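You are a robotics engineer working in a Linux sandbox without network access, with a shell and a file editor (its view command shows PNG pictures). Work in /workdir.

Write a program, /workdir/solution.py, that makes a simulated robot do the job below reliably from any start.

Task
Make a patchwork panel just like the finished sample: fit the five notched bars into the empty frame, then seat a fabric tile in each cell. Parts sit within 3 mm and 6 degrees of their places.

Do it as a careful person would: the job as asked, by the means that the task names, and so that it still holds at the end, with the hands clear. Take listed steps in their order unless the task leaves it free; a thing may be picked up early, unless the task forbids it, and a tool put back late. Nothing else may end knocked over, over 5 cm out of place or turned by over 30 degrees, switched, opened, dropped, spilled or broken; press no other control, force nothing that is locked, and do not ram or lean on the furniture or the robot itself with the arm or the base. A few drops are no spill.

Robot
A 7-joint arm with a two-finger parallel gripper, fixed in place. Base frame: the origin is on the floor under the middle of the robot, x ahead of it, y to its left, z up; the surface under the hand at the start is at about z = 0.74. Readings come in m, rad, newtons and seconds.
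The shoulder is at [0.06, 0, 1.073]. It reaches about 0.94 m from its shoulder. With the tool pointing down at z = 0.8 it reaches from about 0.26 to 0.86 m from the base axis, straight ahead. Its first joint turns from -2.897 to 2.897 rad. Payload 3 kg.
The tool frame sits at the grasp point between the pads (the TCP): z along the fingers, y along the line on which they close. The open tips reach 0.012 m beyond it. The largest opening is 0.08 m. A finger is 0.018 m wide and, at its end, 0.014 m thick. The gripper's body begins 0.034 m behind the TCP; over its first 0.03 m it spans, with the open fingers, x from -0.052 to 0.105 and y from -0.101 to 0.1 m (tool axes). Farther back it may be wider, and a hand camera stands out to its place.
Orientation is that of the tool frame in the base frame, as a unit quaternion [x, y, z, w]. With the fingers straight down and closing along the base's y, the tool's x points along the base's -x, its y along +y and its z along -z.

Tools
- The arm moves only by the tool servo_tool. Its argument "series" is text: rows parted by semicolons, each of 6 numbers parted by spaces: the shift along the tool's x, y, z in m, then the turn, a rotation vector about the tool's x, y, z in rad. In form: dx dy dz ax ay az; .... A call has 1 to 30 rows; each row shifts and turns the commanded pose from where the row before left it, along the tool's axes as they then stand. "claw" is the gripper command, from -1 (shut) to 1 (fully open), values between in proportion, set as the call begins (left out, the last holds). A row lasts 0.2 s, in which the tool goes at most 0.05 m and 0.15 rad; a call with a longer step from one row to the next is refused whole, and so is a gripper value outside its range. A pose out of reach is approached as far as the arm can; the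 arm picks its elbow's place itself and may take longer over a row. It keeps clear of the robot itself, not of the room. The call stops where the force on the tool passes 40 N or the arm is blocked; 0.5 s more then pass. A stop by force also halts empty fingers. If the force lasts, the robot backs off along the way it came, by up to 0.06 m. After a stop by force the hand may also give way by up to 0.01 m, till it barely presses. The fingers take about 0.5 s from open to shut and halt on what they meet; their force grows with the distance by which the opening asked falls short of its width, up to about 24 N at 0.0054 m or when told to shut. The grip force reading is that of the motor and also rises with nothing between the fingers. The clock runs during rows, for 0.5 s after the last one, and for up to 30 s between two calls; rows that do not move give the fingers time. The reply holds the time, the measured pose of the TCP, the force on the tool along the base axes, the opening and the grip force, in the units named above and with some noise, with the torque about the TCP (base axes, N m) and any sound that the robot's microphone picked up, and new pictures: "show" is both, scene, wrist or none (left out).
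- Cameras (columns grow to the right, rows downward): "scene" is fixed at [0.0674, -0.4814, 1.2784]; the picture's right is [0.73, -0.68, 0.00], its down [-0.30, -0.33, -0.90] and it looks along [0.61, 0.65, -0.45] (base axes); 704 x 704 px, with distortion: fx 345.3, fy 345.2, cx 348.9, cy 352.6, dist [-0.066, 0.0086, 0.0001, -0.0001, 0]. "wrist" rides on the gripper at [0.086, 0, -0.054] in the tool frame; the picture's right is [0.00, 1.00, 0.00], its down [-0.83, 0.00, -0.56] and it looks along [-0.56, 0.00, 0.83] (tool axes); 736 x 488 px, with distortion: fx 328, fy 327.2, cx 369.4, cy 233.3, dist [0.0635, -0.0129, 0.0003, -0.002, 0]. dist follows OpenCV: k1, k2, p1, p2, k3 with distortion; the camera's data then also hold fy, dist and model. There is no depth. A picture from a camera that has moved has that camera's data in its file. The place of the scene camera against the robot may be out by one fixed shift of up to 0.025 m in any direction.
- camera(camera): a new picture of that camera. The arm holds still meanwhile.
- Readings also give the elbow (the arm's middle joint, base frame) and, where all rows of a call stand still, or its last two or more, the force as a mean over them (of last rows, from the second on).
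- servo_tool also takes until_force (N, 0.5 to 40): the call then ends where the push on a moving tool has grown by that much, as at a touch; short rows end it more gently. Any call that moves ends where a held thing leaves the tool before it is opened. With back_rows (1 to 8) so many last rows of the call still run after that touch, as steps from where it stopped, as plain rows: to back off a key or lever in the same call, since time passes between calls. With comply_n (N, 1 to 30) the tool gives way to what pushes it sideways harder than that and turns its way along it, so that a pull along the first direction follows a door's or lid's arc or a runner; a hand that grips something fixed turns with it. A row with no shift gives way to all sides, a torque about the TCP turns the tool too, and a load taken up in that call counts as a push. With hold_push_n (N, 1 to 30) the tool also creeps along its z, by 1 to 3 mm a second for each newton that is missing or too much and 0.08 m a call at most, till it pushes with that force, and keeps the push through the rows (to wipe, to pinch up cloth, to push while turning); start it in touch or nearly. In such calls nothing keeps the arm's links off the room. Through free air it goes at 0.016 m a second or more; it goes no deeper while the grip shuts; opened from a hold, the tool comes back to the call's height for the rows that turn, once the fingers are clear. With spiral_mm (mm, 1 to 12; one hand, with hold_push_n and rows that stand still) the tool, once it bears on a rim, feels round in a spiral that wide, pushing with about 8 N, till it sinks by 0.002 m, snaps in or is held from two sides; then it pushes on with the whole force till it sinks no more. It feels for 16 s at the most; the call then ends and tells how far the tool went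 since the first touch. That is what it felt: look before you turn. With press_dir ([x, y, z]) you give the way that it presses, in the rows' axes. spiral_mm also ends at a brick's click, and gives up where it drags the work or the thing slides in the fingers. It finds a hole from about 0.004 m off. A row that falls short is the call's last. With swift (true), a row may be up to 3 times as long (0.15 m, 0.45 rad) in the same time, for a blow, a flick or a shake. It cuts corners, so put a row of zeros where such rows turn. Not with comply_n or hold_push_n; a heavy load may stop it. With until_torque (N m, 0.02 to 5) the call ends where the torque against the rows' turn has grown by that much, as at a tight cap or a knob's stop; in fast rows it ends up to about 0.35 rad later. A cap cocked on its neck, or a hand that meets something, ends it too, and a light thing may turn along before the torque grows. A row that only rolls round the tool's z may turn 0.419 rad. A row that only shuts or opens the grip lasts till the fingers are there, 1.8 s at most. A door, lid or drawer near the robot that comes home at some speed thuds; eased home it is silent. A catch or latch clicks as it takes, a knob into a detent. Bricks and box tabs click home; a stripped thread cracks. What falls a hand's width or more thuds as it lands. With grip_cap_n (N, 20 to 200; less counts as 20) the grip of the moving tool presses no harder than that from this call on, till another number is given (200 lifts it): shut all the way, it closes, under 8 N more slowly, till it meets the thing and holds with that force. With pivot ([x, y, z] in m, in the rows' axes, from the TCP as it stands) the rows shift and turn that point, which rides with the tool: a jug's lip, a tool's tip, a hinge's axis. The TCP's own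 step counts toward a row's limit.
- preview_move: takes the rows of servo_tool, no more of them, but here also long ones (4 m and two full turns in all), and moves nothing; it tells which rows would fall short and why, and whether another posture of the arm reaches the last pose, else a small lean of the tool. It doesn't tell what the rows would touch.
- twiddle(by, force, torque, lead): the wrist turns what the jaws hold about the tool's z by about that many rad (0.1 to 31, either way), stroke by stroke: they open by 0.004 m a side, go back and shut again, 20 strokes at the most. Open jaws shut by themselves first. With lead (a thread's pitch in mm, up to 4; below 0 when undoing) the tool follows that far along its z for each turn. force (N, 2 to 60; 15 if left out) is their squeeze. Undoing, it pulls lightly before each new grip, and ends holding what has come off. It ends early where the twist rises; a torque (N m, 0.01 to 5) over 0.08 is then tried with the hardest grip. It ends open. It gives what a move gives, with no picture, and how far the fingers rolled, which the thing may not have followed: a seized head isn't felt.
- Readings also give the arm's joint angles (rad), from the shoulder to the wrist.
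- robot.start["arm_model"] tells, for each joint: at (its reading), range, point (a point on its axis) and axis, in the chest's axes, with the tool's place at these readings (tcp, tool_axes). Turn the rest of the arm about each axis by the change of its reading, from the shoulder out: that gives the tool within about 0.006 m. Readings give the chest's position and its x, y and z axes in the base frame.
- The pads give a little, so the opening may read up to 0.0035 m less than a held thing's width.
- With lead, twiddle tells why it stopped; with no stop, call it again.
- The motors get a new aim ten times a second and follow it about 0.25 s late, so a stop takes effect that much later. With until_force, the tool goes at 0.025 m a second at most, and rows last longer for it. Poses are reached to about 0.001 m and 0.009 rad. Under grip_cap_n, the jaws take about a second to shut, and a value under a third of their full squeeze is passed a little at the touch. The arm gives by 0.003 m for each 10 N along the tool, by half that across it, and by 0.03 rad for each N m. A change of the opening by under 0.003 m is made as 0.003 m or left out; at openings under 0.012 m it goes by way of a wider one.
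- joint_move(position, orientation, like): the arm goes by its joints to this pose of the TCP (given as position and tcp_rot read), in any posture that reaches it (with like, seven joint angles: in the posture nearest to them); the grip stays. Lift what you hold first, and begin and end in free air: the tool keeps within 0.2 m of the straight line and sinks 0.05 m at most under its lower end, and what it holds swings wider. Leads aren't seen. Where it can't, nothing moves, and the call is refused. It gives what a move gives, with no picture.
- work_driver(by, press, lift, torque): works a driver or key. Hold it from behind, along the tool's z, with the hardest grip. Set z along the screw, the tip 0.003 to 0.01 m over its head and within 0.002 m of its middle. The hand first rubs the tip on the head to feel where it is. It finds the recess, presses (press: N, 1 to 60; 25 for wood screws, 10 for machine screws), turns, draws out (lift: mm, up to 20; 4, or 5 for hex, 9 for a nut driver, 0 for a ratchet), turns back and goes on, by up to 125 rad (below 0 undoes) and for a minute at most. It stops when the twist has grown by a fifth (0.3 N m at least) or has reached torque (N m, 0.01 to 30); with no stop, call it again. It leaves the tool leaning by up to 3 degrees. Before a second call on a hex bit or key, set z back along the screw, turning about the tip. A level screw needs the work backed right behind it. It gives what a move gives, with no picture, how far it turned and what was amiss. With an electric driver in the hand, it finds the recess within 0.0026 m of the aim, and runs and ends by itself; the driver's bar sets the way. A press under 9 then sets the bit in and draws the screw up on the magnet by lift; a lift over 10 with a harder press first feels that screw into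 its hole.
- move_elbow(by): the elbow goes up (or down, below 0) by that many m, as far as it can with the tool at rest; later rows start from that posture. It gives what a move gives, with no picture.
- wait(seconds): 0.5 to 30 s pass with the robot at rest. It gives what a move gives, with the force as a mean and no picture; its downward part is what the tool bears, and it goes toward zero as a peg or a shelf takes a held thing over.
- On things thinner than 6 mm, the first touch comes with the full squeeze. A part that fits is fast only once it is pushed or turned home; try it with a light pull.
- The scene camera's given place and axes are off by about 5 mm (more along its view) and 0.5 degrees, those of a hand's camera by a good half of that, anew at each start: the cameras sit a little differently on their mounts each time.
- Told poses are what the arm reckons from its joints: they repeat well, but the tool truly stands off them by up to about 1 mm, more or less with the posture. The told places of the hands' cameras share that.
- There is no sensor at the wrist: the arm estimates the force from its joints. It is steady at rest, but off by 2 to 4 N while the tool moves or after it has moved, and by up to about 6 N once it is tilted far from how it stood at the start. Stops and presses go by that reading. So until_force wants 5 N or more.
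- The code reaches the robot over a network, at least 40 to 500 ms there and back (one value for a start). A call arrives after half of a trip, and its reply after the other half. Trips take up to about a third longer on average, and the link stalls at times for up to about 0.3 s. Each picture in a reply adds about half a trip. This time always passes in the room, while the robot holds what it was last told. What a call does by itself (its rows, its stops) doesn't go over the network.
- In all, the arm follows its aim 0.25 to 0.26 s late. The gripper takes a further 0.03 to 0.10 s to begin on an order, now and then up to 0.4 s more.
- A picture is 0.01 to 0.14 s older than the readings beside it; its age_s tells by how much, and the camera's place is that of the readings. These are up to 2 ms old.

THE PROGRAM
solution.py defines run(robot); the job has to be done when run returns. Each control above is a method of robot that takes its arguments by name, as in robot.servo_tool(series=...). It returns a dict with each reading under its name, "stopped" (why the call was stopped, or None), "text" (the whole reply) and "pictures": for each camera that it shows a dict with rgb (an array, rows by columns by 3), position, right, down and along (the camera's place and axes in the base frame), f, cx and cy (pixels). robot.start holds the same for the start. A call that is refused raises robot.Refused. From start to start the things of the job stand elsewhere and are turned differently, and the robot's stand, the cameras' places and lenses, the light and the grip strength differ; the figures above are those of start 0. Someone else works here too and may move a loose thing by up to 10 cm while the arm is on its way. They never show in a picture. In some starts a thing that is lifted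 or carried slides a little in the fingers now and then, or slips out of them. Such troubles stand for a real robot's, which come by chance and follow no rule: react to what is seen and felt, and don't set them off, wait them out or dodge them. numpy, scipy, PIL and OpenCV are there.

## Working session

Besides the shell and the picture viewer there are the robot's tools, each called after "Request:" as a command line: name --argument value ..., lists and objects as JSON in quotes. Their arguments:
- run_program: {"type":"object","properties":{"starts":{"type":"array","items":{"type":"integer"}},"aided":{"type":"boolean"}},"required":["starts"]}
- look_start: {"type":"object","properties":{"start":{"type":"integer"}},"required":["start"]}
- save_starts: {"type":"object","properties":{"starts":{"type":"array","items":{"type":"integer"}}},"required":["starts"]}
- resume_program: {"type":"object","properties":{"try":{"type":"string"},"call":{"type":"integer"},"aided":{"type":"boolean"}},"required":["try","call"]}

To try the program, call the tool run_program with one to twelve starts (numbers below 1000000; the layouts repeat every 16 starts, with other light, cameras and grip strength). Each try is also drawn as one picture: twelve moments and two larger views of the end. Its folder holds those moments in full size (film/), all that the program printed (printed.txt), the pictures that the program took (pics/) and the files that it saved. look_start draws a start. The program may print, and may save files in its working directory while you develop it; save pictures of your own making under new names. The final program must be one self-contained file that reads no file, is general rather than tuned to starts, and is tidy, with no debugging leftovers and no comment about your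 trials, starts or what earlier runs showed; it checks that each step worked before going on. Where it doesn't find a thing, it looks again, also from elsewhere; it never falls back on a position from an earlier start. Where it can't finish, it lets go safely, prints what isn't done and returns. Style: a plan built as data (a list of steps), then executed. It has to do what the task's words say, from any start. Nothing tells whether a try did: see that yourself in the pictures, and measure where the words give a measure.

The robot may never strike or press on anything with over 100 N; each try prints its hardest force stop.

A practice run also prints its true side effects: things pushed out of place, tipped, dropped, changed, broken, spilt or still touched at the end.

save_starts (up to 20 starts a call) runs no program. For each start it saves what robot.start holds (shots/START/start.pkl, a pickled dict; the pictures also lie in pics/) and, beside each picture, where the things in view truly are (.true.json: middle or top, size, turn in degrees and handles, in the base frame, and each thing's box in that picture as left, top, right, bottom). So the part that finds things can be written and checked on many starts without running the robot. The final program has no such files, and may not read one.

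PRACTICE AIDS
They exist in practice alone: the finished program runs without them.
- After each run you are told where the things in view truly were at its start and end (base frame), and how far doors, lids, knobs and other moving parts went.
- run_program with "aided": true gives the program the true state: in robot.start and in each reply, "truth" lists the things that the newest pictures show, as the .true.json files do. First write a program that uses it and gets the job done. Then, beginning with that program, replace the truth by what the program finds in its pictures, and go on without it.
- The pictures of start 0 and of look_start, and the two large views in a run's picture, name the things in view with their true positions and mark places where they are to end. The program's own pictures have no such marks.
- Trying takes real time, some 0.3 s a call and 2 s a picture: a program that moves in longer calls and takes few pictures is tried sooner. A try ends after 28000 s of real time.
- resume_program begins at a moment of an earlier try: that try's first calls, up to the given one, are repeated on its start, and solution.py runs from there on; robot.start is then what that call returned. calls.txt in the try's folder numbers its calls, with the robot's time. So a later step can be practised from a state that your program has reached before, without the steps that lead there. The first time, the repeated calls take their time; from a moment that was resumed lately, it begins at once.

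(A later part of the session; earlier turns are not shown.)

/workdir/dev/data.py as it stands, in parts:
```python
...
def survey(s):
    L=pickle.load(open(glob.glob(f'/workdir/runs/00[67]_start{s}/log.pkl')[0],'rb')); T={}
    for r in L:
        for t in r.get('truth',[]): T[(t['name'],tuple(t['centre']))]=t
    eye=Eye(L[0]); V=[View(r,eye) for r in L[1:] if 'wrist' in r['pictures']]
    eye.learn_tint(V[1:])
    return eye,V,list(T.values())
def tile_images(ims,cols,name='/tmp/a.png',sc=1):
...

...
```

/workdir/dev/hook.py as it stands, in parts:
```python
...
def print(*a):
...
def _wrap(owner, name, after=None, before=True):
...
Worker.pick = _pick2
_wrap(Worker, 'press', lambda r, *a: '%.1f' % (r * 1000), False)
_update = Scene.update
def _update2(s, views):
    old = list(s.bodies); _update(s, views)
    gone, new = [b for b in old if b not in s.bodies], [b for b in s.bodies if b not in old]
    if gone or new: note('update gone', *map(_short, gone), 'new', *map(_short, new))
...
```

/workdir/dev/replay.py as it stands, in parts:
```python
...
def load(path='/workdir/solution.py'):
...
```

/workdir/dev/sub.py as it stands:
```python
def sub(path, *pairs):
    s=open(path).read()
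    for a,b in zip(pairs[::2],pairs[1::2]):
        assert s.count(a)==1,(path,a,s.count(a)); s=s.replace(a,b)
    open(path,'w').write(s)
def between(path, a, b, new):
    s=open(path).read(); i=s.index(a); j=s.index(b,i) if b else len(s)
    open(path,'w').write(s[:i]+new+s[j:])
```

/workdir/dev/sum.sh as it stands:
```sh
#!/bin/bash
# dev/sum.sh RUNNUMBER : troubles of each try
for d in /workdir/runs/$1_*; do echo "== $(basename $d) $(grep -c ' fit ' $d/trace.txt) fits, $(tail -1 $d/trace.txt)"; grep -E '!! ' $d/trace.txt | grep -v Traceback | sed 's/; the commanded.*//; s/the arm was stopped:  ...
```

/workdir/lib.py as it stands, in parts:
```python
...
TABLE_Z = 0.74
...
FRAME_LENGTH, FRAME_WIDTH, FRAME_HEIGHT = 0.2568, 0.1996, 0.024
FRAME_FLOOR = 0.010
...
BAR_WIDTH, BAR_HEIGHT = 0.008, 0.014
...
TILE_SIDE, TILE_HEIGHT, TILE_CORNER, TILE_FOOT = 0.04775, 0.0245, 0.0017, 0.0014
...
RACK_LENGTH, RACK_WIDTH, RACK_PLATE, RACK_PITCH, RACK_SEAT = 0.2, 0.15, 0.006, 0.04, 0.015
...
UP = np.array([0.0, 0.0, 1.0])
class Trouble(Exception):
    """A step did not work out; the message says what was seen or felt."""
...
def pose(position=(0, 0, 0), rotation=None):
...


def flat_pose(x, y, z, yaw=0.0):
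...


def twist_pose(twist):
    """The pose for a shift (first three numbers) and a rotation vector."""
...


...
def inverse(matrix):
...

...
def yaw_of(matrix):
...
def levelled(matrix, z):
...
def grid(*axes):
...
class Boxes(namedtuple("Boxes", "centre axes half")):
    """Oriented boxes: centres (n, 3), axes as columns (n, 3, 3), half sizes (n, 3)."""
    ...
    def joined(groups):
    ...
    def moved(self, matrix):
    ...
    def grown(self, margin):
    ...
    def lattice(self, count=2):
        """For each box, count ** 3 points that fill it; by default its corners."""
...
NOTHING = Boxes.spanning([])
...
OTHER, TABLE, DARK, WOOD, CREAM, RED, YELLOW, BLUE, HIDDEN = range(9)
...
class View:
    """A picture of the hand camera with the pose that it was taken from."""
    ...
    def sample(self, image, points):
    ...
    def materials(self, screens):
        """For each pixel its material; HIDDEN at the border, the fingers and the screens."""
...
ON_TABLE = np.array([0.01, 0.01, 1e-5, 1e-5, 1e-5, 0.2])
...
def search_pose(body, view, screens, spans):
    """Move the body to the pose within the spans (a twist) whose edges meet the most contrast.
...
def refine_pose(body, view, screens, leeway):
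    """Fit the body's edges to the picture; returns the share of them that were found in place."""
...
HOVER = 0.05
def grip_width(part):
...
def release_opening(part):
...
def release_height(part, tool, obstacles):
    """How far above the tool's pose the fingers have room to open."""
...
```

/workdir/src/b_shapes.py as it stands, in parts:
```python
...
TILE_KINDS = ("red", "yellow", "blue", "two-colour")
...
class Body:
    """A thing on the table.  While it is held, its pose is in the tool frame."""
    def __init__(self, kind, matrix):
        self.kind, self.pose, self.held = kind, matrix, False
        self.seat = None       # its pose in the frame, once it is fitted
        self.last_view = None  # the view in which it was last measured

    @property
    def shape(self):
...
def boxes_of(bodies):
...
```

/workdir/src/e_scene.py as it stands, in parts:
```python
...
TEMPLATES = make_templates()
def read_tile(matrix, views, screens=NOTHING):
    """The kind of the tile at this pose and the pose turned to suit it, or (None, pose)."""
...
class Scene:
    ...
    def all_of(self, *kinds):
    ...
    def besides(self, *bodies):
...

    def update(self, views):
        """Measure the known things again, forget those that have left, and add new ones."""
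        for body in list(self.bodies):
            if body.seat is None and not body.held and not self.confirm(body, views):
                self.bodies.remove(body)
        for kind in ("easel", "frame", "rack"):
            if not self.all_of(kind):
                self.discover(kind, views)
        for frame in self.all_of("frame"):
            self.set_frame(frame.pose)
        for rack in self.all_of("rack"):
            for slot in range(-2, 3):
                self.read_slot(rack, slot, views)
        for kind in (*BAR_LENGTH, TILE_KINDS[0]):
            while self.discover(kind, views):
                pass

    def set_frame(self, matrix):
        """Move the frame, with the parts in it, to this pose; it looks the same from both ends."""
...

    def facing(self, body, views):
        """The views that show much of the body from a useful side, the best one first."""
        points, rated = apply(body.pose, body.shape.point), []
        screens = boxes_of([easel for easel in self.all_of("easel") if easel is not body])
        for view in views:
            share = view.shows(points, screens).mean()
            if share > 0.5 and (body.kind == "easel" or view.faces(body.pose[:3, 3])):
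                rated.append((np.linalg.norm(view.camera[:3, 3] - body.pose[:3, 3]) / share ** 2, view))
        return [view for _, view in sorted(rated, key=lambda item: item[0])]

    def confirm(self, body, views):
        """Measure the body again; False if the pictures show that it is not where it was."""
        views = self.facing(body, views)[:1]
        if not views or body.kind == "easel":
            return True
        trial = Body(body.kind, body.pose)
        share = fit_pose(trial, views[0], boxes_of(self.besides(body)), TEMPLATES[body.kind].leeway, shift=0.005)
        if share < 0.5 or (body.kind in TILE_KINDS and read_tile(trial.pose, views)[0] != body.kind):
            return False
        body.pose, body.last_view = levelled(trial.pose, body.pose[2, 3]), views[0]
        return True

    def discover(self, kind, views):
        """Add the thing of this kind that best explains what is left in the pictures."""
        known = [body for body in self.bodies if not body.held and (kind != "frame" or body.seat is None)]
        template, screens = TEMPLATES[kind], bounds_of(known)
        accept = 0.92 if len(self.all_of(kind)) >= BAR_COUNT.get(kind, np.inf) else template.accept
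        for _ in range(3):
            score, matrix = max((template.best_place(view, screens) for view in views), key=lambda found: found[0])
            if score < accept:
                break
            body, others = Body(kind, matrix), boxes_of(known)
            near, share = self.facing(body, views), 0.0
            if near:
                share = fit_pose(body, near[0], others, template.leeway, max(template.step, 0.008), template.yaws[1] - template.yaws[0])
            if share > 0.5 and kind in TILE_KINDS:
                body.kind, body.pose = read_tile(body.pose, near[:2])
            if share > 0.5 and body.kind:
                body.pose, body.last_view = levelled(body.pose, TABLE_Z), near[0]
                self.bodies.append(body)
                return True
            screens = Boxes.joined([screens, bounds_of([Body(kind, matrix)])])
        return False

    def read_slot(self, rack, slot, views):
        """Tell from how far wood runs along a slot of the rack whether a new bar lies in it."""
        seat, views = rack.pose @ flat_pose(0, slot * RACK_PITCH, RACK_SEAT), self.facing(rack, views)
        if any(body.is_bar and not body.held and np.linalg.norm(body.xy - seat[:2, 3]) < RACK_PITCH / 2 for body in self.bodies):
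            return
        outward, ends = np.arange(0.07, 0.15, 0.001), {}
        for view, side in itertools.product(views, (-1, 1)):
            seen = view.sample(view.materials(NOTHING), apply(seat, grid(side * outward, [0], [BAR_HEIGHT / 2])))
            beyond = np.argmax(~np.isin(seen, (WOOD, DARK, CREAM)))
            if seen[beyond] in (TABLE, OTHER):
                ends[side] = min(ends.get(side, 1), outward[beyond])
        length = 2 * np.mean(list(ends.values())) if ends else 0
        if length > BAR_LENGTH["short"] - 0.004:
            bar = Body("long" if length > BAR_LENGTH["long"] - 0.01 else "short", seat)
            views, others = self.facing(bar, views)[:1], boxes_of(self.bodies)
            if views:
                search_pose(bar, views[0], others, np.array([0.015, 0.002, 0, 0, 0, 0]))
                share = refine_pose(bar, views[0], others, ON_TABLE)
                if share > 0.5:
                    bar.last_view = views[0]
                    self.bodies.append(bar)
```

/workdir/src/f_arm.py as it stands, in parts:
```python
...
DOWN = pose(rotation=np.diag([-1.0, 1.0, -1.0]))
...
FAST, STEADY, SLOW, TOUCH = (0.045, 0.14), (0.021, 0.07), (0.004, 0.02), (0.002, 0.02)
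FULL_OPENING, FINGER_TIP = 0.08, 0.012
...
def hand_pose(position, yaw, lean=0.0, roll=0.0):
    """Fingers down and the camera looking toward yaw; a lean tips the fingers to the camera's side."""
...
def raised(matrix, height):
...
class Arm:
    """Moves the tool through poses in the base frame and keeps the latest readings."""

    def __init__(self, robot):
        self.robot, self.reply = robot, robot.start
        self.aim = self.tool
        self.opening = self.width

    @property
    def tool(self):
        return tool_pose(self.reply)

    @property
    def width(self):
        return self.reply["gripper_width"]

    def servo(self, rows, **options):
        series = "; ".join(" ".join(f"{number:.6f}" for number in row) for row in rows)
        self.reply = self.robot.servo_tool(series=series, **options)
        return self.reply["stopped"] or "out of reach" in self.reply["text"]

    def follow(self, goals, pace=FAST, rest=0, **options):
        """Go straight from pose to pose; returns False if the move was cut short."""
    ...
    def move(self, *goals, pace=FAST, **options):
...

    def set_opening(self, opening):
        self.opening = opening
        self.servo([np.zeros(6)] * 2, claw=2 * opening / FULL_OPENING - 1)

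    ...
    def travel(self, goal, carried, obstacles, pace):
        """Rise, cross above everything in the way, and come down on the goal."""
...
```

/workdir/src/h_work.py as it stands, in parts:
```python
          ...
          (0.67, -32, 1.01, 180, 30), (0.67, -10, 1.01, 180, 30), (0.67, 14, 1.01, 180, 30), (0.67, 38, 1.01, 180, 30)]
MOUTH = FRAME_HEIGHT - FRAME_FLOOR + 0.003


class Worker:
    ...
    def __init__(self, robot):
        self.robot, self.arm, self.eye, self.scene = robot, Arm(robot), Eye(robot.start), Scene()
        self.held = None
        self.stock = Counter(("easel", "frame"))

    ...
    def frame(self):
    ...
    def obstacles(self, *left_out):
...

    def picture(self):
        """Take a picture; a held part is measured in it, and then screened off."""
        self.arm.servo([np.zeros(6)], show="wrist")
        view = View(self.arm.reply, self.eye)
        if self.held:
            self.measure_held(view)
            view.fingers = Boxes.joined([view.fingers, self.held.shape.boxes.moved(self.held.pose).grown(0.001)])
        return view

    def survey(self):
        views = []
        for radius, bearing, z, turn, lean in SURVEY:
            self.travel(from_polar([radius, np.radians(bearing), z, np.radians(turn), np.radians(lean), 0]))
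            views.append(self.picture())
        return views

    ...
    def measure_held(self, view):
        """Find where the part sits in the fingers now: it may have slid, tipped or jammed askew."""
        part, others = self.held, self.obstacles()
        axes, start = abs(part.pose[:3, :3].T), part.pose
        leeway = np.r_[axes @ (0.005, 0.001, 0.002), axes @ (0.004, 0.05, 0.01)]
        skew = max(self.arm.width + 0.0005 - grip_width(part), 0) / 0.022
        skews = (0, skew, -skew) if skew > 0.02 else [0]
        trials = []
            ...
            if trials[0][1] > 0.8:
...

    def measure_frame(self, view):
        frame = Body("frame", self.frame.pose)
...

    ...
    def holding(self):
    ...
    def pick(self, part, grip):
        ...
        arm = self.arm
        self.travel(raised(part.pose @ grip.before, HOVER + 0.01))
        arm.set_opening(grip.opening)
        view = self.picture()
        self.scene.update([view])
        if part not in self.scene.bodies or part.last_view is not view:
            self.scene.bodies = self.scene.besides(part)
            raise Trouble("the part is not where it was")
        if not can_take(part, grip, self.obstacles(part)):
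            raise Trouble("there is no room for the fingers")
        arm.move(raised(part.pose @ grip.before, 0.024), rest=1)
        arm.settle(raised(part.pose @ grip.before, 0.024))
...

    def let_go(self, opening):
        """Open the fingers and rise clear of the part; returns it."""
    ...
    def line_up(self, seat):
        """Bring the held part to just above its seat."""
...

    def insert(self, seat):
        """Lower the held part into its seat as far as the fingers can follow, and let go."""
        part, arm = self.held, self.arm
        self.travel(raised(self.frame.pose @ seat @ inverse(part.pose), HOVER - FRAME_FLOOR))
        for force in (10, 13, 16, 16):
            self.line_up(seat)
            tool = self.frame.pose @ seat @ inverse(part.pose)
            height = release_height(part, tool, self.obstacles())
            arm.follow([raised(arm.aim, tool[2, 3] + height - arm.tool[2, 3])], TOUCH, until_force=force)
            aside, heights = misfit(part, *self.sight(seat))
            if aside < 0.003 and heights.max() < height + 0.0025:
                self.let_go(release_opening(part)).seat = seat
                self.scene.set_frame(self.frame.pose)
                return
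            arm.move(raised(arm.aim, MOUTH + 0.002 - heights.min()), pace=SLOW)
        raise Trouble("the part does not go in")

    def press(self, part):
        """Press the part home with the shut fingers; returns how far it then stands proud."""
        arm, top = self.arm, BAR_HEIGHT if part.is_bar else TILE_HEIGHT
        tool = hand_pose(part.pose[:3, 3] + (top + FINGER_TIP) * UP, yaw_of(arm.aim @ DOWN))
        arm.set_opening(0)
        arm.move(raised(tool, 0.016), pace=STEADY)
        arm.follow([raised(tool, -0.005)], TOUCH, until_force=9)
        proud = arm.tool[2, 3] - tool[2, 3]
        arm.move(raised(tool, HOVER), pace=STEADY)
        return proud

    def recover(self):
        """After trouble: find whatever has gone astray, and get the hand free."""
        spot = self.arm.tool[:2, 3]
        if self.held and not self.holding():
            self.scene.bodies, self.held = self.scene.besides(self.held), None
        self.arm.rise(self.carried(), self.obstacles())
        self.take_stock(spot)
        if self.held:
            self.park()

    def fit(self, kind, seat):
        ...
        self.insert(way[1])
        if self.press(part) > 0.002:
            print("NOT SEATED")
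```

View /workdir/start0/pics/000_scene.png

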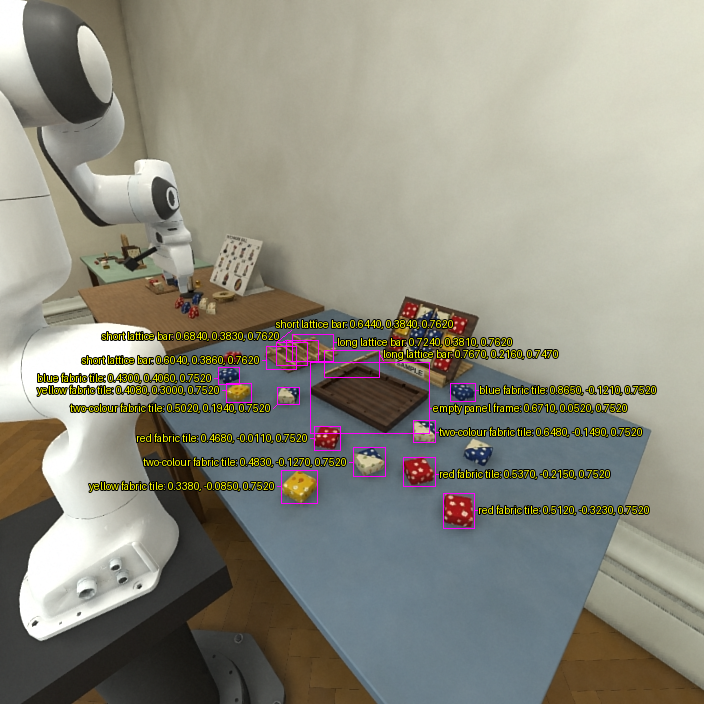

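View /tmp/a.png

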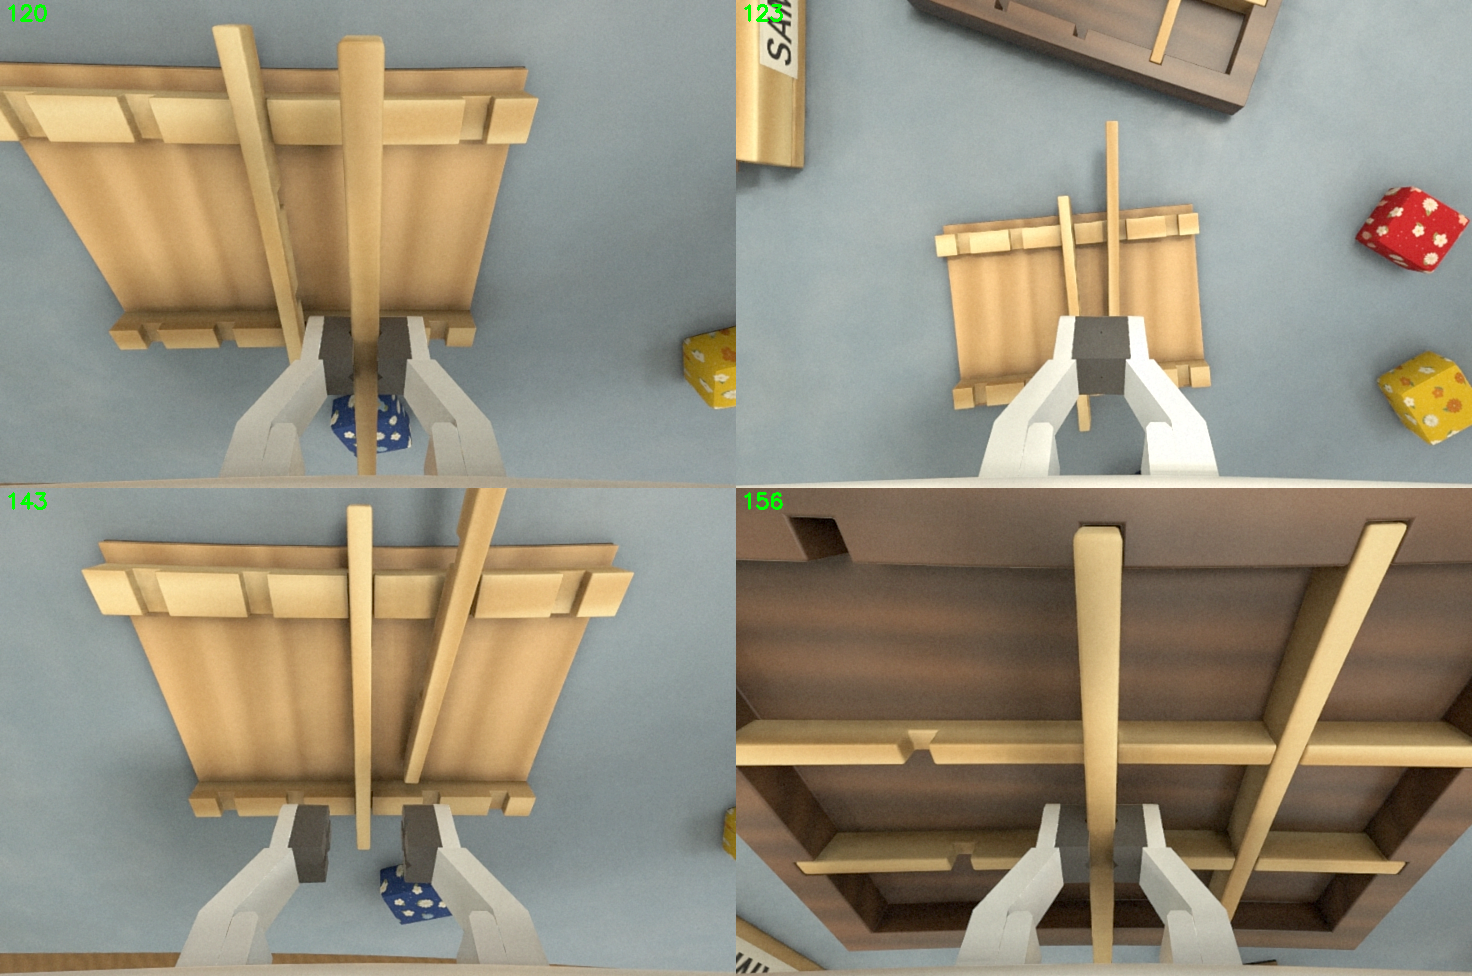

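```bash
cd /workdir && cat dev/x_play.py | head -50; sed -n 1,60p runs/016_start17/trace.txt | cut -c1-170
```

```text
def _insert(self, seat):
    part, arm = self.held, self.arm
    first = part.pose
    self.travel(raised(self.frame.pose @ seat @ inverse(part.pose), HOVER - FRAME_FLOOR))
    for _ in range(4):
        self.line_up(seat)
        held = part.pose
        tool = self.frame.pose @ seat @ inverse(part.pose)
        height = release_height(part, tool, self.obstacles())
        arm.follow([raised(arm.aim, tool[2, 3] + height - arm.tool[2, 3])], TOUCH, until_force=18)
        if not self.holding():
            raise Trouble("the part has slipped out")
        if arm.tool[2, 3] - tool[2, 3] < height + 0.005:
            if not part.is_bar:
                base = arm.aim; out = []
                for d in ((1, 0), (-1, 0), (0, 1), (0, -1), (0, 0)):
                    arm.move(base @ pose((0.003 * d[0], 0.003 * d[1], 0)), pace=TOUCH)
                    view = self.picture(); wanted = self.measure_frame(view) @ seat
                    off = view.tool[:3, :3].T @ ((view.tool @ held)[:3, 3] - wanted[:3, 3])
                    out.append(off[:2] * 1000)
                note('PLAY x %.2f %.2f mid %.2f | y %.2f %.2f mid %.2f | held %s first %s' % (out[0][0], out[1][0], (out[0][0] + out[1][0]) / 2, out[2][1], out[3][1], (out[2][1] + out[3][1]) / 2, np.round(held[:3, 3] * 1000, 1), np.round(first[:3, 3] * 1000, 1)), 'pitch %.0f' % (held[0, 2] * 1000))
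            self.let_go(release_opening(part)).seat = seat
            self.scene.set_frame(self.frame.pose)
            return
        arm.move(raised(arm.aim, 0.006), pace=SLOW)
    raise Trouble("the part does not go in")
Worker.insert = _insert
   0 explore
   0  survey
  27  update gone new easel(0.791 0.082 0.740 -6) frame(0.634 0.037 0.740 -92) rack(0.634 0.319 0.740 -90) short(0.555 0.319 0.755 -90) short(0.595 0.319 0.755 -90) short
  29 fit long
  29  pick long(0.675 0.319 0.755 -89) grip([ 0.  0. 15.] o24 s0 l0)
  41   measure_held -> 0.85 w7.6 [1.2 -0.1 -0.2 | -0 4 -2]
  41  insert
  43   sight -> 0.99 0.86 [-0.5 -1.2 40.2 | -1 4 -1] hand [-0.0 0.0 0.0 | 0 1 0] F[-0.1, -0.2, -0.6]
  45   sight -> 0.99 0.89 [0.2 0.5 16.8 | 3 -4 -0] hand [-0.0 0.0 0.0 | 0 1 0] F[0.4, 0.1, 2.4]
  46   STOP stopped in row 6: touch [-1.3, -0.1, 0.0] 0.0076
  47   sight -> 0.99 0.89 [-0.1 0.4 13.0 | 6 -1 4] hand [-0.1 0.0 -0.1 | 0 -0 2] F[-1.3, -0.1, -0.1]
  49   sight -> 0.98 0.88 [-0.1 0.6 19.2 | 5 -0 2] hand [-0.1 0.0 -0.1 | 0 0 2] F[-0.2, -0.7, -2.1]
  51   sight -> 0.99 0.89 [0.5 -0.1 17.2 | -1 -6 2] hand [-0.1 0.0 -0.1 | 0 1 2] F[0.2, 0.8, -0.5]
  53   sight -> 0.98 0.89 [0.5 -0.1 17.2 | -1 -6 2] hand [-0.1 0.0 -0.1 | 0 0 2] F[0.0, 0.9, -0.6]
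  55   sight -> 0.99 0.88 [-0.9 -0.0 17.2 | -1 6 2] hand [-0.1 0.0 -0.1 | 0 0 1] F[-0.3, -0.1, -0.7]
  58   sight -> 0.96 0.97 [0.1 -0.2 0.5 | 4 6 -2] hand [-0.1 0.1 -0.1 | 0 5 3] F[0.0, 0.9, 2.7]
  58   let_go 0.02
  64   STOP stopped in row 11: touch [1.1, 0.8, 0.4] 0.0
  65  press -> 0.4
  65 fit long
  65  fetch long(0.798 0.342 0.740 31)
  65   pick long(0.798 0.342 0.740 31) grip([ 0.  0. 15.] o24 s-0 l6)
  75    measure_held -> 0.91 w7.6 [0.0 0.0 3.3 | -0 45 -0]
  75   park
  79    STOP stopped in row 6: touch [1.0, 0.2, 1.6] 0.0076
  79    let_go 0.02
  82  pick long(0.435 0.380 0.740 31) grip([ 0.  0. 15.] o24 s0 l0)
  92   measure_held -> 0.92 w7.6 [-0.6 -0.1 -1.6 | 0 2 -2]
  92  insert
  95   sight -> 0.95 0.85 [2.2 -2.6 41.4 | 4 -7 -4] hand [0.7 0.0 0.9 | 0 -7 1] F[-0.3, 0.9, -0.3]
  97   sight -> 0.96 0.82 [-0.0 0.7 16.9 | -2 -2 -5] hand [0.7 0.0 1.0 | 0 -7 1] F[-0.9, -0.2, 2.2]
  99   sight -> 0.96 0.81 [0.4 -0.1 16.7 | -2 -1 -4] hand [0.7 0.0 1.0 | 0 -7 1] F[-0.2, 0.7, 1.7]
 101   sight -> 0.96 0.81 [0.5 -0.2 17.5 | 2 2 2] hand [0.7 0.0 0.9 | -0 -7 1] F[-0.5, 0.3, -0.9]
 104   sight -> 0.96 0.69 [-0.1 -0.7 0.2 | 4 4 -3] hand [0.7 0.0 0.9 | -0 -6 -1] F[-1.2, 0.1, 3.3]
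 104   let_go 0.02
 110   STOP stopped in row 11: touch [-1.8, -0.4, 2.1] 0.0
 111  press -> 0.1
 111 fit short
 111  pick short(0.554 0.319 0.755 -90) grip([ 5. -0. 15.] o24 s0 l0)
 114   update gone short(0.594 0.319 0.755 -90) new short(0.595 0.319 0.755 -90)
 120   measure_held -> 0.98 w7.3 [0.8 -0.1 -0.6 | -0 1 2]
 120  insert
 122   sight -> 0.98 0.90 [-1.2 0.1 40.6 | -1 3 -3] hand [0.0 0.0 -0.1 | -0 0 -1] F[-1.0, -0.8, 0.7]
 124   sight -> 1.00 0.88 [0.5 0.9 16.3 | 4 -5 4] hand [0.0 0.1 -0.4 | -0 -3 -2] F[0.1, -0.2, 2.9]
 126   sight -> 1.00 0.89 [0.5 -0.4 17.1 | 1 -2 -3] hand [0.0 0.1 -0.5 | -0 -4 -2] F[-1.8, -0.4, 0.8]
 128   sight -> 1.00 0.87 [0.0 -0.2 16.9 | 1 -2 -4] hand [0.0 0.1 -0.5 | -0 -4 -3] F[-1.8, -0.9, 1.0]
 130   sight -> 1.00 0.85 [-1.1 -0.1 0.7 | 1 1 -3] hand [-0.7 0.1 -0.5 | -0 -2 -2] F[-0.9, 0.3, 2.2]
 130   let_go 0.02
 136   STOP stopped in row 11: touch [-2.0, 0.6, 1.6] 0.0
 137  press -> 0.1
 137 fit short
 137  pick short(0.595 0.319 0.755 -90) grip([ 5. -0. 15.] o24 s0 l0)
 147   measure_held -> 0.93 w7.3 [0.0 -0.1 -0.8 | 0 6 1]
 147  insert
 149   sight -> 0.98 0.77 [0.8 -0.1 40.4 | 1 -8 -0] hand [0.8 0.1 0.3 | -0 -8 -1] F[1.1, 0.2, 1.8]
 151   sight -> 0.94 0.81 [0.0 0.0 17.5 | 1 2 -0] hand [0.8 0.1 0.2 | -0 -10 -2] F[-0.8, -1.3, 2.1]
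 153   sight -> 1.00 0.79 [-0.9 0.2 -0.1 | 0 3 -2] hand [0.0 0.1 0.0 | -0 -8 -2] F[-1.9, 0.4, 2.9]
 153   let_go 0.02
 159   STOP stopped in row 11: touch [-1.2, -1.0, 2.5] 0.0
 160  press -> 0.2
```

```bash
cd /workdir && cp -r src bak/src_017 && python3 - <<'E'
import sys; sys.path.insert(0,'dev')
from sub import *
# --- scene
between('src/e_scene.py','    def confirm(self','    def discover(self','''    def measure(self, body, view):
        """Fit the body to the picture; returns whether it is there."""
        trial, others = Body(body.kind, body.pose), boxes_of(self.besides(body))
        search_pose(trial, view, others, np.array([0.02 if body.is_bar else 0.005, 0.005, 0, 0, 0, 0.05]))
        if refine_pose(trial, view, others, TEMPLATES[body.kind].leeway) < 0.6:
            return False
        if body.kind in TILE_KINDS and read_tile(trial.pose, [view])[0] != body.kind:
            return False
        body.pose = levelled(trial.pose, body.pose[2, 3])
        return True

    def confirm(self, body, views):
        """False if the pictures show that the body is not where it was."""
        if body.kind == "easel":
            return True
        for view in self.facing(body, views, 0.9)[:1]:
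            return self.measure(body, view)
        inside = body.shape.boxes.moved(body.pose).grown(-0.003).lattice(3).reshape(-1, 3)
        seen = np.concatenate([view.sample(view.materials(NOTHING), inside) for view in views])
        return np.sum(seen == TABLE) < 0.3 * np.sum(seen != HIDDEN) + 5

''')
sub('src/e_scene.py','def facing(self, body, views):','def facing(self, body, views, least=0.5):','if share > 0.5 and (body.kind == "easel"','if share > least and (body.kind == "easel"',
'body.pose, body.last_view = levelled(body.pose, TABLE_Z), near[0]','body.pose = levelled(body.pose, TABLE_Z)',
'''                    bar.last_view = views[0]
''','',
'''                share = refine_pose(bar, views[0], others, ON_TABLE)
                if share > 0.5:
''','''                if refine_pose(bar, views[0], others, ON_TABLE) > 0.5:
''',
'''        for kind in ("easel", "frame", "rack"):
            if not self.all_of(kind):
''','''        if not self.all_of("rack"):
            self.bodies = [body for body in self.bodies if not body.is_racked]
        for kind in ("easel", "frame", "rack"):
            if not self.all_of(kind):
''')
sub('src/b_shapes.py','''        self.seat = None       # its pose in the frame, once it is fitted
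        self.last_view = None  # the view in which it was last measured
''','''        self.seat = None  # its pose in the frame, once it is fitted
''','''    @property
    def xy(self):''','''    @property
    def is_racked(self):
        return self.is_bar and not self.held and abs(self.pose[2, 3] - TABLE_Z - RACK_SEAT) < 0.001

    @property
    def xy(self):''')
# --- arm
sub('src/f_arm.py','''    def set_opening(self''','''    def lower(self, z, force):
        """Feel down toward this height; a touch counts only if the tool gets no farther after it."""
        for _ in range(3):
            before = self.tool[2, 3]
            if self.follow([raised(self.aim, z - before)], TOUCH, until_force=force) or self.tool[2, 3] > before - 0.0015:
                break

    def set_opening(self''')
# --- work
between('src/h_work.py','    def picture(self','    def survey(self','''    def picture(self):
        """Take a picture; a held part is measured in it, and then screened off."""
        self.arm.servo([np.zeros(6)], show="wrist")
        view = View(self.arm.reply, self.eye)
        if self.held:
            if not self.holding():
                raise Trouble("the part has slipped out")
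            self.held_is_sure = self.measure_held(view)
            view.fingers = Boxes.joined([view.fingers, self.held.shape.boxes.moved(self.held.pose).grown(0.001)])
        return view

''')
between('src/h_work.py','        skew = max(self.arm.width','    def measure_frame','''        best = (refine_pose(part, view, others, leeway), part.pose)
        skew = max(self.arm.width + 0.0005 - grip_width(part), 0) / 0.022
        trials = []
        for slide, tip, skew in grid((0, -0.008, 0.008), (0, -0.1, 0.1, -0.2, 0.2, -0.35, 0.35, -0.5, 0.5),
                                     (0, skew, -skew) if skew > 0.02 else [0]):
            if best[0] > 0.8 or (trials and trials[0][1] > 0.85):
                break
            part.pose = twist_pose(np.array([slide, 0, 0, 0, tip, 0])) @ start @ flat_pose(0, 0, 0, skew)
            evidence = search_pose(part, view, others, np.r_[axes @ (0.005, 0.001, 0.006), axes @ (0, 0.06, 0)])
            trials.append((evidence, refine_pose(part, view, others, leeway * (1 + 20 * abs(skew))), part.pose))
        found = max(trials, key=lambda trial: trial[0] * trial[1], default=(0, 0, start))
        share, matrix = found[1:] if found[1] > best[0] + 0.15 else best
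        part.pose = matrix if share > 0.55 else start
        return share > 0.55

''')
sub('src/h_work.py','''        if not self.holding():
            raise Trouble("the part has slipped out")
        if self.held.last_view is not view:
''','''        if not self.held_is_sure:
''','''        self.held = None
        self.stock''','''        self.held, self.held_is_sure = None, False
        self.stock''',
'''        self.travel(raised(part.pose @ grip.before, HOVER + 0.01))
        arm.set_opening(grip.opening)
        view = self.picture()
        self.scene.update([view])
        if part not in self.scene.bodies or part.last_view is not view:
            self.scene.bodies = self.scene.besides(part)
            raise Trouble("the part is not where it was")
''','''        self.travel(raised(part.pose @ grip.before, HOVER + 0.01))
        arm.set_opening(grip.opening)
        view = self.picture()
        is_there = self.scene.measure(part, view)
        if not is_there:
            self.scene.bodies.remove(part)
        self.scene.update([view], part)
        if not is_there or part not in self.scene.bodies:
            raise Trouble("the part is not where it was")
''')
sub('src/e_scene.py','''def update(self, views):''','''def update(self, views, *measured):''','''        for body in list(self.bodies):
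            if body.seat''','''        for body in self.besides(*measured):
            if body.seat''')
between('src/h_work.py','    def insert(self','    def recover(self','''    def insert(self, seat):
        """Lower the held part into its seat as far as the fingers can follow, and let go."""
        part, arm = self.held, self.arm
        self.travel(raised(self.frame.pose @ seat @ inverse(part.pose), HOVER - FRAME_FLOOR))
        for force in (10, 10, 13, 16):
            self.line_up(seat)
            above, tool = arm.aim, self.frame.pose @ seat @ inverse(part.pose)
            height = release_height(part, tool, self.obstacles())
            arm.lower(tool[2, 3] + height, force)
            if arm.tool[2, 3] - tool[2, 3] < max(height + 0.0012, ENTERED) or not self.holding():
                self.let_go(release_opening(part)).seat = seat
                self.scene.set_frame(self.frame.pose)
                return
            arm.move(above, pace=SLOW)
        raise Trouble("the part does not go in")

    def press(self, part):
        """Press the part home with the shut fingers, rubbing if need be, and feel that it is level."""
        arm, top = self.arm, BAR_HEIGHT if part.is_bar else TILE_HEIGHT
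        tool = hand_pose(part.pose[:3, 3] + (top + FINGER_TIP) * UP, yaw_of(arm.aim @ DOWN))
        arm.set_opening(0)
        arm.move(raised(tool, 0.02), pace=STEADY)
        arm.follow([raised(tool, -0.005)], TOUCH, until_force=9)
        if arm.tool[2, 3] - tool[2, 3] > 0.0015:
            arm.lower(tool[2, 3] - 0.005, 9)
        if arm.tool[2, 3] - tool[2, 3] > 0.0015:
            circle = [arm.aim @ pose((0.002 * np.cos(angle), 0.002 * np.sin(angle), 0)) for angle in np.arange(0, 12.6, 0.7)]
            arm.follow([*circle, arm.aim], SLOW, hold_push_n=8)
        proud = arm.tool[2, 3] - tool[2, 3]
        arm.aim = arm.tool
        arm.move(raised(tool, HOVER), pace=STEADY)
        if not -0.003 < proud < 0.0015:
            self.scene.bodies.remove(part)
            raise Trouble(f"the part is not seated: it is {proud * 1000:.0f} mm off in height")

''')
sub('src/h_work.py','''        if self.press(part) > 0.002:
            print("NOT SEATED")
''','''        self.press(part)
''','''MOUTH = FRAME_HEIGHT - FRAME_FLOOR + 0.003
''','''# Heights of a part over its seat: just above the lattice, and safely between its walls.
MOUTH, ENTERED = BAR_HEIGHT + 0.003, BAR_HEIGHT - 0.005
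''')
sub('dev/hook.py',"_wrap(Worker, 'press', lambda r, *a: '%.1f' % (r * 1000), False)","_wrap(Worker, 'press')\n_wrap(Arm, 'lower', lambda r, a, z, f: '%.1f' % ((a.tool[2, 3] - z) * 1000), False)",
"def _update2(s, views):\n    old = list(s.bodies); _update(s, views)","def _update2(s, views, *a):\n    old = list(s.bodies); _update(s, views, *a)")
E
dev/build.sh dev/hook.py
```

```text
(no output)
```

Request:
run_program --starts '[0,19,20,21]'

```text
start 0: the program ran to its end; ended at 829 s after 429 calls; force stops 0; side effects: none; picture: runs/018_start0/film.png
truly, at the start (base frame, m): empty panel frame middle [0.671, 0.052, 0.752], turned -84.0 degrees; long lattice bar middle [0.767, 0.216, 0.747], turned -1.0 degrees; long lattice bar middle [0.724, 0.381, 0.762], turned -92.0 degrees; short lattice bar middle [0.684, 0.383, 0.762], turned -92.0 degrees; short lattice bar middle [0.644, 0.384, 0.762], turned -92.0 degrees; short lattice bar middle [0.604, 0.386, 0.762], turned -92.0 degrees; red fabric tile middle [0.512, -0.323, 0.752], turned -147.0 degrees; two-colour fabric tile middle [0.483, -0.127, 0.752], turned 163.0 degrees; two-colour fabric tile middle [0.648, -0.149, 0.752], turned 127.0 degrees; red fabric tile middle [0.537, -0.215, 0.752], turned -29.0 degrees; yellow fabric tile middle [0.408, 0.3, 0.752], turned 22.0 degrees; blue fabric tile middle [0.865, -0.121, 0.752], turned -108.0 degrees; blue fabric tile middle [0.43, 0.406, 0.752], turned -1.0 degrees; yellow fabric tile middle [0.338, -0.085, 0.752], turned -165.0 degrees; red fabric tile middle [0.468, -0.011, 0.752], turned -57.0 degrees; two-colour fabric tile middle [0.502, 0.194, 0.752], turned 130.0 degrees
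truly, at the end (base frame, m): empty panel frame middle [0.671, 0.052, 0.752], turned -84.0 degrees; long lattice bar middle [0.643, 0.048, 0.757], turned -84.0 degrees; long lattice bar middle [0.699, 0.055, 0.757], turned -84.0 degrees; short lattice bar middle [0.677, -0.005, 0.757], turned -174.0 degrees; short lattice bar middle [0.671, 0.052, 0.757], turned -174.0 degrees; short lattice bar middle [0.665, 0.108, 0.757], turned -174.0 degrees; red fabric tile middle [0.623, -0.04, 0.762], turned -175.0 degrees; two-colour fabric tile middle [0.617, 0.017, 0.762], turned -174.0 degrees; two-colour fabric tile middle [0.611, 0.075, 0.762], turned 95.0 degrees; red fabric tile middle [0.719, 0.143, 0.762], turned 6.0 degrees; yellow fabric tile middle [0.408, 0.3, 0.752], turned 22.0 degrees; blue fabric tile middle [0.865, -0.121, 0.752], turned -108.0 degrees; blue fabric tile middle [0.43, 0.406, 0.752], turned -1.0 degrees; yellow fabric tile middle [0.338, -0.085, 0.752], turned -165.0 degrees; red fabric tile middle [0.606, 0.131, 0.762], turned -84.0 degrees; two-colour fabric tile middle [0.731, 0.029, 0.762], turned -84.0 degrees
   raise Trouble(f"gave up on: {name}")
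<run_path>.Trouble: gave up on: red tile in row 3, column 4

start 19: the program ran to its end; ended at 905 s after 501 calls; force stops 0; side effects: none; picture: runs/018_start19/film.png
truly, at the start (base frame, m): empty panel frame middle [0.663, 0.109, 0.752], turned 0.0 degrees; long lattice bar middle [0.725, 0.366, 0.762], turned -85.0 degrees; long lattice bar middle [0.768, 0.379, 0.747], turned 104.0 degrees; short lattice bar middle [0.645, 0.36, 0.762], turned -85.0 degrees; short lattice bar middle [0.605, 0.357, 0.762], turned -85.0 degrees; short lattice bar middle [0.566, 0.354, 0.762], turned -85.0 degrees; red fabric tile middle [0.668, -0.099, 0.752], turned 33.0 degrees; two-colour fabric tile middle [0.469, -0.072, 0.752], turned 47.0 degrees; two-colour fabric tile middle [0.721, -0.179, 0.752], turned 161.0 degrees; red fabric tile middle [0.836, -0.221, 0.752], turned -159.0 degrees; yellow fabric tile middle [0.476, 0.196, 0.752], turned -105.0 degrees; blue fabric tile middle [0.799, -0.377, 0.752], turned 4.0 degrees; blue fabric tile middle [0.52, 0.526, 0.752], turned -24.0 degrees; yellow fabric tile middle [0.737, -0.29, 0.752], turned 174.0 degrees; red fabric tile middle [0.445, -0.247, 0.752], turned 70.0 degrees; two-colour fabric tile middle [0.555, -0.059, 0.752], turned -134.0 degrees
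truly, at the end (base frame, m): empty panel frame middle [0.663, 0.109, 0.752], turned 0.0 degrees; long lattice bar middle [0.663, 0.08, 0.757], turned 0.0 degrees; long lattice bar middle [0.664, 0.138, 0.757], turned 180.0 degrees; short lattice bar middle [0.721, 0.109, 0.757], turned -90.0 degrees; short lattice bar middle [0.663, 0.109, 0.757], turned -90.0 degrees; short lattice bar middle [0.606, 0.109, 0.757], turned -90.0 degrees; red fabric tile middle [0.749, 0.051, 0.762], turned 0.0 degrees; two-colour fabric tile middle [0.692, 0.052, 0.762], turned -90.0 degrees; two-colour fabric tile middle [0.635, 0.166, 0.762], turned 90.0 degrees; red fabric tile middle [0.749, 0.166, 0.762], turned 180.0 degrees; yellow fabric tile middle [0.578, 0.11, 0.762], turned 180.0 degrees; blue fabric tile middle [0.634, 0.109, 0.762], turned -1.0 degrees; blue fabric tile middle [0.692, 0.109, 0.762], turned -90.0 degrees; yellow fabric tile middle [0.749, 0.109, 0.762], turned 180.0 degrees; red fabric tile middle [0.577, 0.052, 0.762], turned 90.0 degrees; two-colour fabric tile middle [0.693, 0.166, 0.762], turned 0.0 degrees

start 20: the program ran to its end; ended at 1019 s after 493 calls; force stops 0; side effects: none; picture: runs/018_start20/film.png
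truly, at the start (base frame, m): empty panel frame middle [0.66, 0.02, 0.752], turned -90.0 degrees; long lattice bar middle [0.794, 0.319, 0.762], turned -98.0 degrees; long lattice bar middle [0.86, 0.335, 0.747], turned 64.0 degrees; short lattice bar middle [0.715, 0.33, 0.762], turned -98.0 degrees; short lattice bar middle [0.676, 0.336, 0.762], turned -98.0 degrees; short lattice bar middle [0.636, 0.342, 0.762], turned -98.0 degrees; red fabric tile middle [0.362, -0.209, 0.752], turned -74.0 degrees; two-colour fabric tile middle [0.82, -0.421, 0.752], turned 26.0 degrees; two-colour fabric tile middle [0.657, -0.346, 0.752], turned -4.0 degrees; red fabric tile middle [0.544, -0.367, 0.752], turned -160.0 degrees; yellow fabric tile middle [0.42, 0.236, 0.752], turned -83.0 degrees; blue fabric tile middle [0.49, 0.011, 0.752], turned -77.0 degrees; blue fabric tile middle [0.574, 0.512, 0.752], turned -82.0 degrees; yellow fabric tile middle [0.441, -0.151, 0.752], turned -30.0 degrees; red fabric tile middle [0.62, -0.157, 0.752], turned -48.0 degrees; two-colour fabric tile middle [0.643, -0.259, 0.752], turned 128.0 degrees
truly, at the end (base frame, m):

start 21: the program ran to its end; ended at 895 s after 506 calls; force stops 0; side effects: none; picture: runs/018_start21/film.png
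truly, at the start (base frame, m): empty panel frame middle [0.664, 0.087, 0.752], turned -96.0 degrees; long lattice bar middle [0.817, 0.423, 0.747], turned 100.0 degrees; long lattice bar middle [0.697, 0.356, 0.762], turned -116.0 degrees; short lattice bar middle [0.661, 0.374, 0.762], turned -116.0 degrees; short lattice bar middle [0.625, 0.392, 0.762], turned -116.0 degrees; short lattice bar middle [0.59, 0.409, 0.762], turned -116.0 degrees; red fabric tile middle [0.694, -0.195, 0.752], turned 1.0 degrees; two-colour fabric tile middle [0.843, -0.252, 0.752], turned 165.0 degrees; two-colour fabric tile middle [0.764, -0.129, 0.752], turned 6.0 degrees; red fabric tile middle [0.603, -0.303, 0.752], turned -107.0 degrees; yellow fabric tile middle [0.488, 0.407, 0.752], turned 70.0 degrees; blue fabric tile middle [0.669, -0.428, 0.752], turned 91.0 degrees; blue fabric tile middle [0.453, 0.048, 0.752], turned -85.0 degrees; yellow fabric tile middle [0.298, -0.22, 0.752], turned 159.0 degrees; red fabric tile middle [0.475, -0.099, 0.752], turned -156.0 degrees; two-colour fabric tile middle [0.455, -0.31, 0.752], turned 101.0 degrees
truly, at the end (base frame, m):
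```

```bash
cd /workdir && dev/sum.sh 018 12; ls runs/018_start20 runs/018_start20/film; cat > dev/final.py <<'E'
# python3 dev/final.py RUNNO : the last wrist picture of each try
import sys; sys.path.insert(0,'dev')
from data import *
ims=[]
for d in sorted(glob.glob(f'runs/{sys.argv[1]}_*')):
    L=pickle.load(open(d+'/log.pkl','rb')); p=[r['pictures']['wrist']['rgb'] for n,k,r in L if 'wrist' in r.get('pictures',{})][-1]
    im=(255*(cv2.imdecode(np.frombuffer(p,'u1'),1)/255.)**.75).astype('u1')[:400,118:618].copy(); cv2.putText(im,d[5:],(5,20),0,.7,(0,255,0),2); ims.append(im)
tile_images(ims,min(4,len(ims)),sc=.75)
E
python3 dev/final.py 018
```

```text
== 018_start0 18 fits,  429 END clock 828.6 cpu 27
 297 !! two-colour tile in row 3, column 2: stopped in row 6: the held thing left the tool
 354 !! red tile in row 3, column 4: stopped in row 12: the held thing left the tool
 373 !! red tile in row 3, column 4: no such part is in sight
 392 !! red tile in row 3, column 4: no such part is in sight
 411 !! red tile in row 3, column 4: no such part is in sight
 429 !! red tile in row 3, column 4: no such part is in sight
== 018_start19 18 fits,  501 END clock 905.1 cpu 27
  58 !! long bar 2: the part is not where it was
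== 018_start20 17 fits,  493 END clock 1018.6 cpu 27
== 018_start21 17 fits,  506 END clock 894.4 cpu 26
runs/018_start20:
calls.txt
film
film.png
log.pkl
pics
printed.txt
solution.py
trace.txt

runs/018_start20/film:
00_0s.png
01_39s.png
02_84s.png
03_126s.png
04_182s.png
05_253s.png
06_322s.png
07_444s.png
08_610s.png
09_756s.png
10_883s.png
11_1019s.png
```

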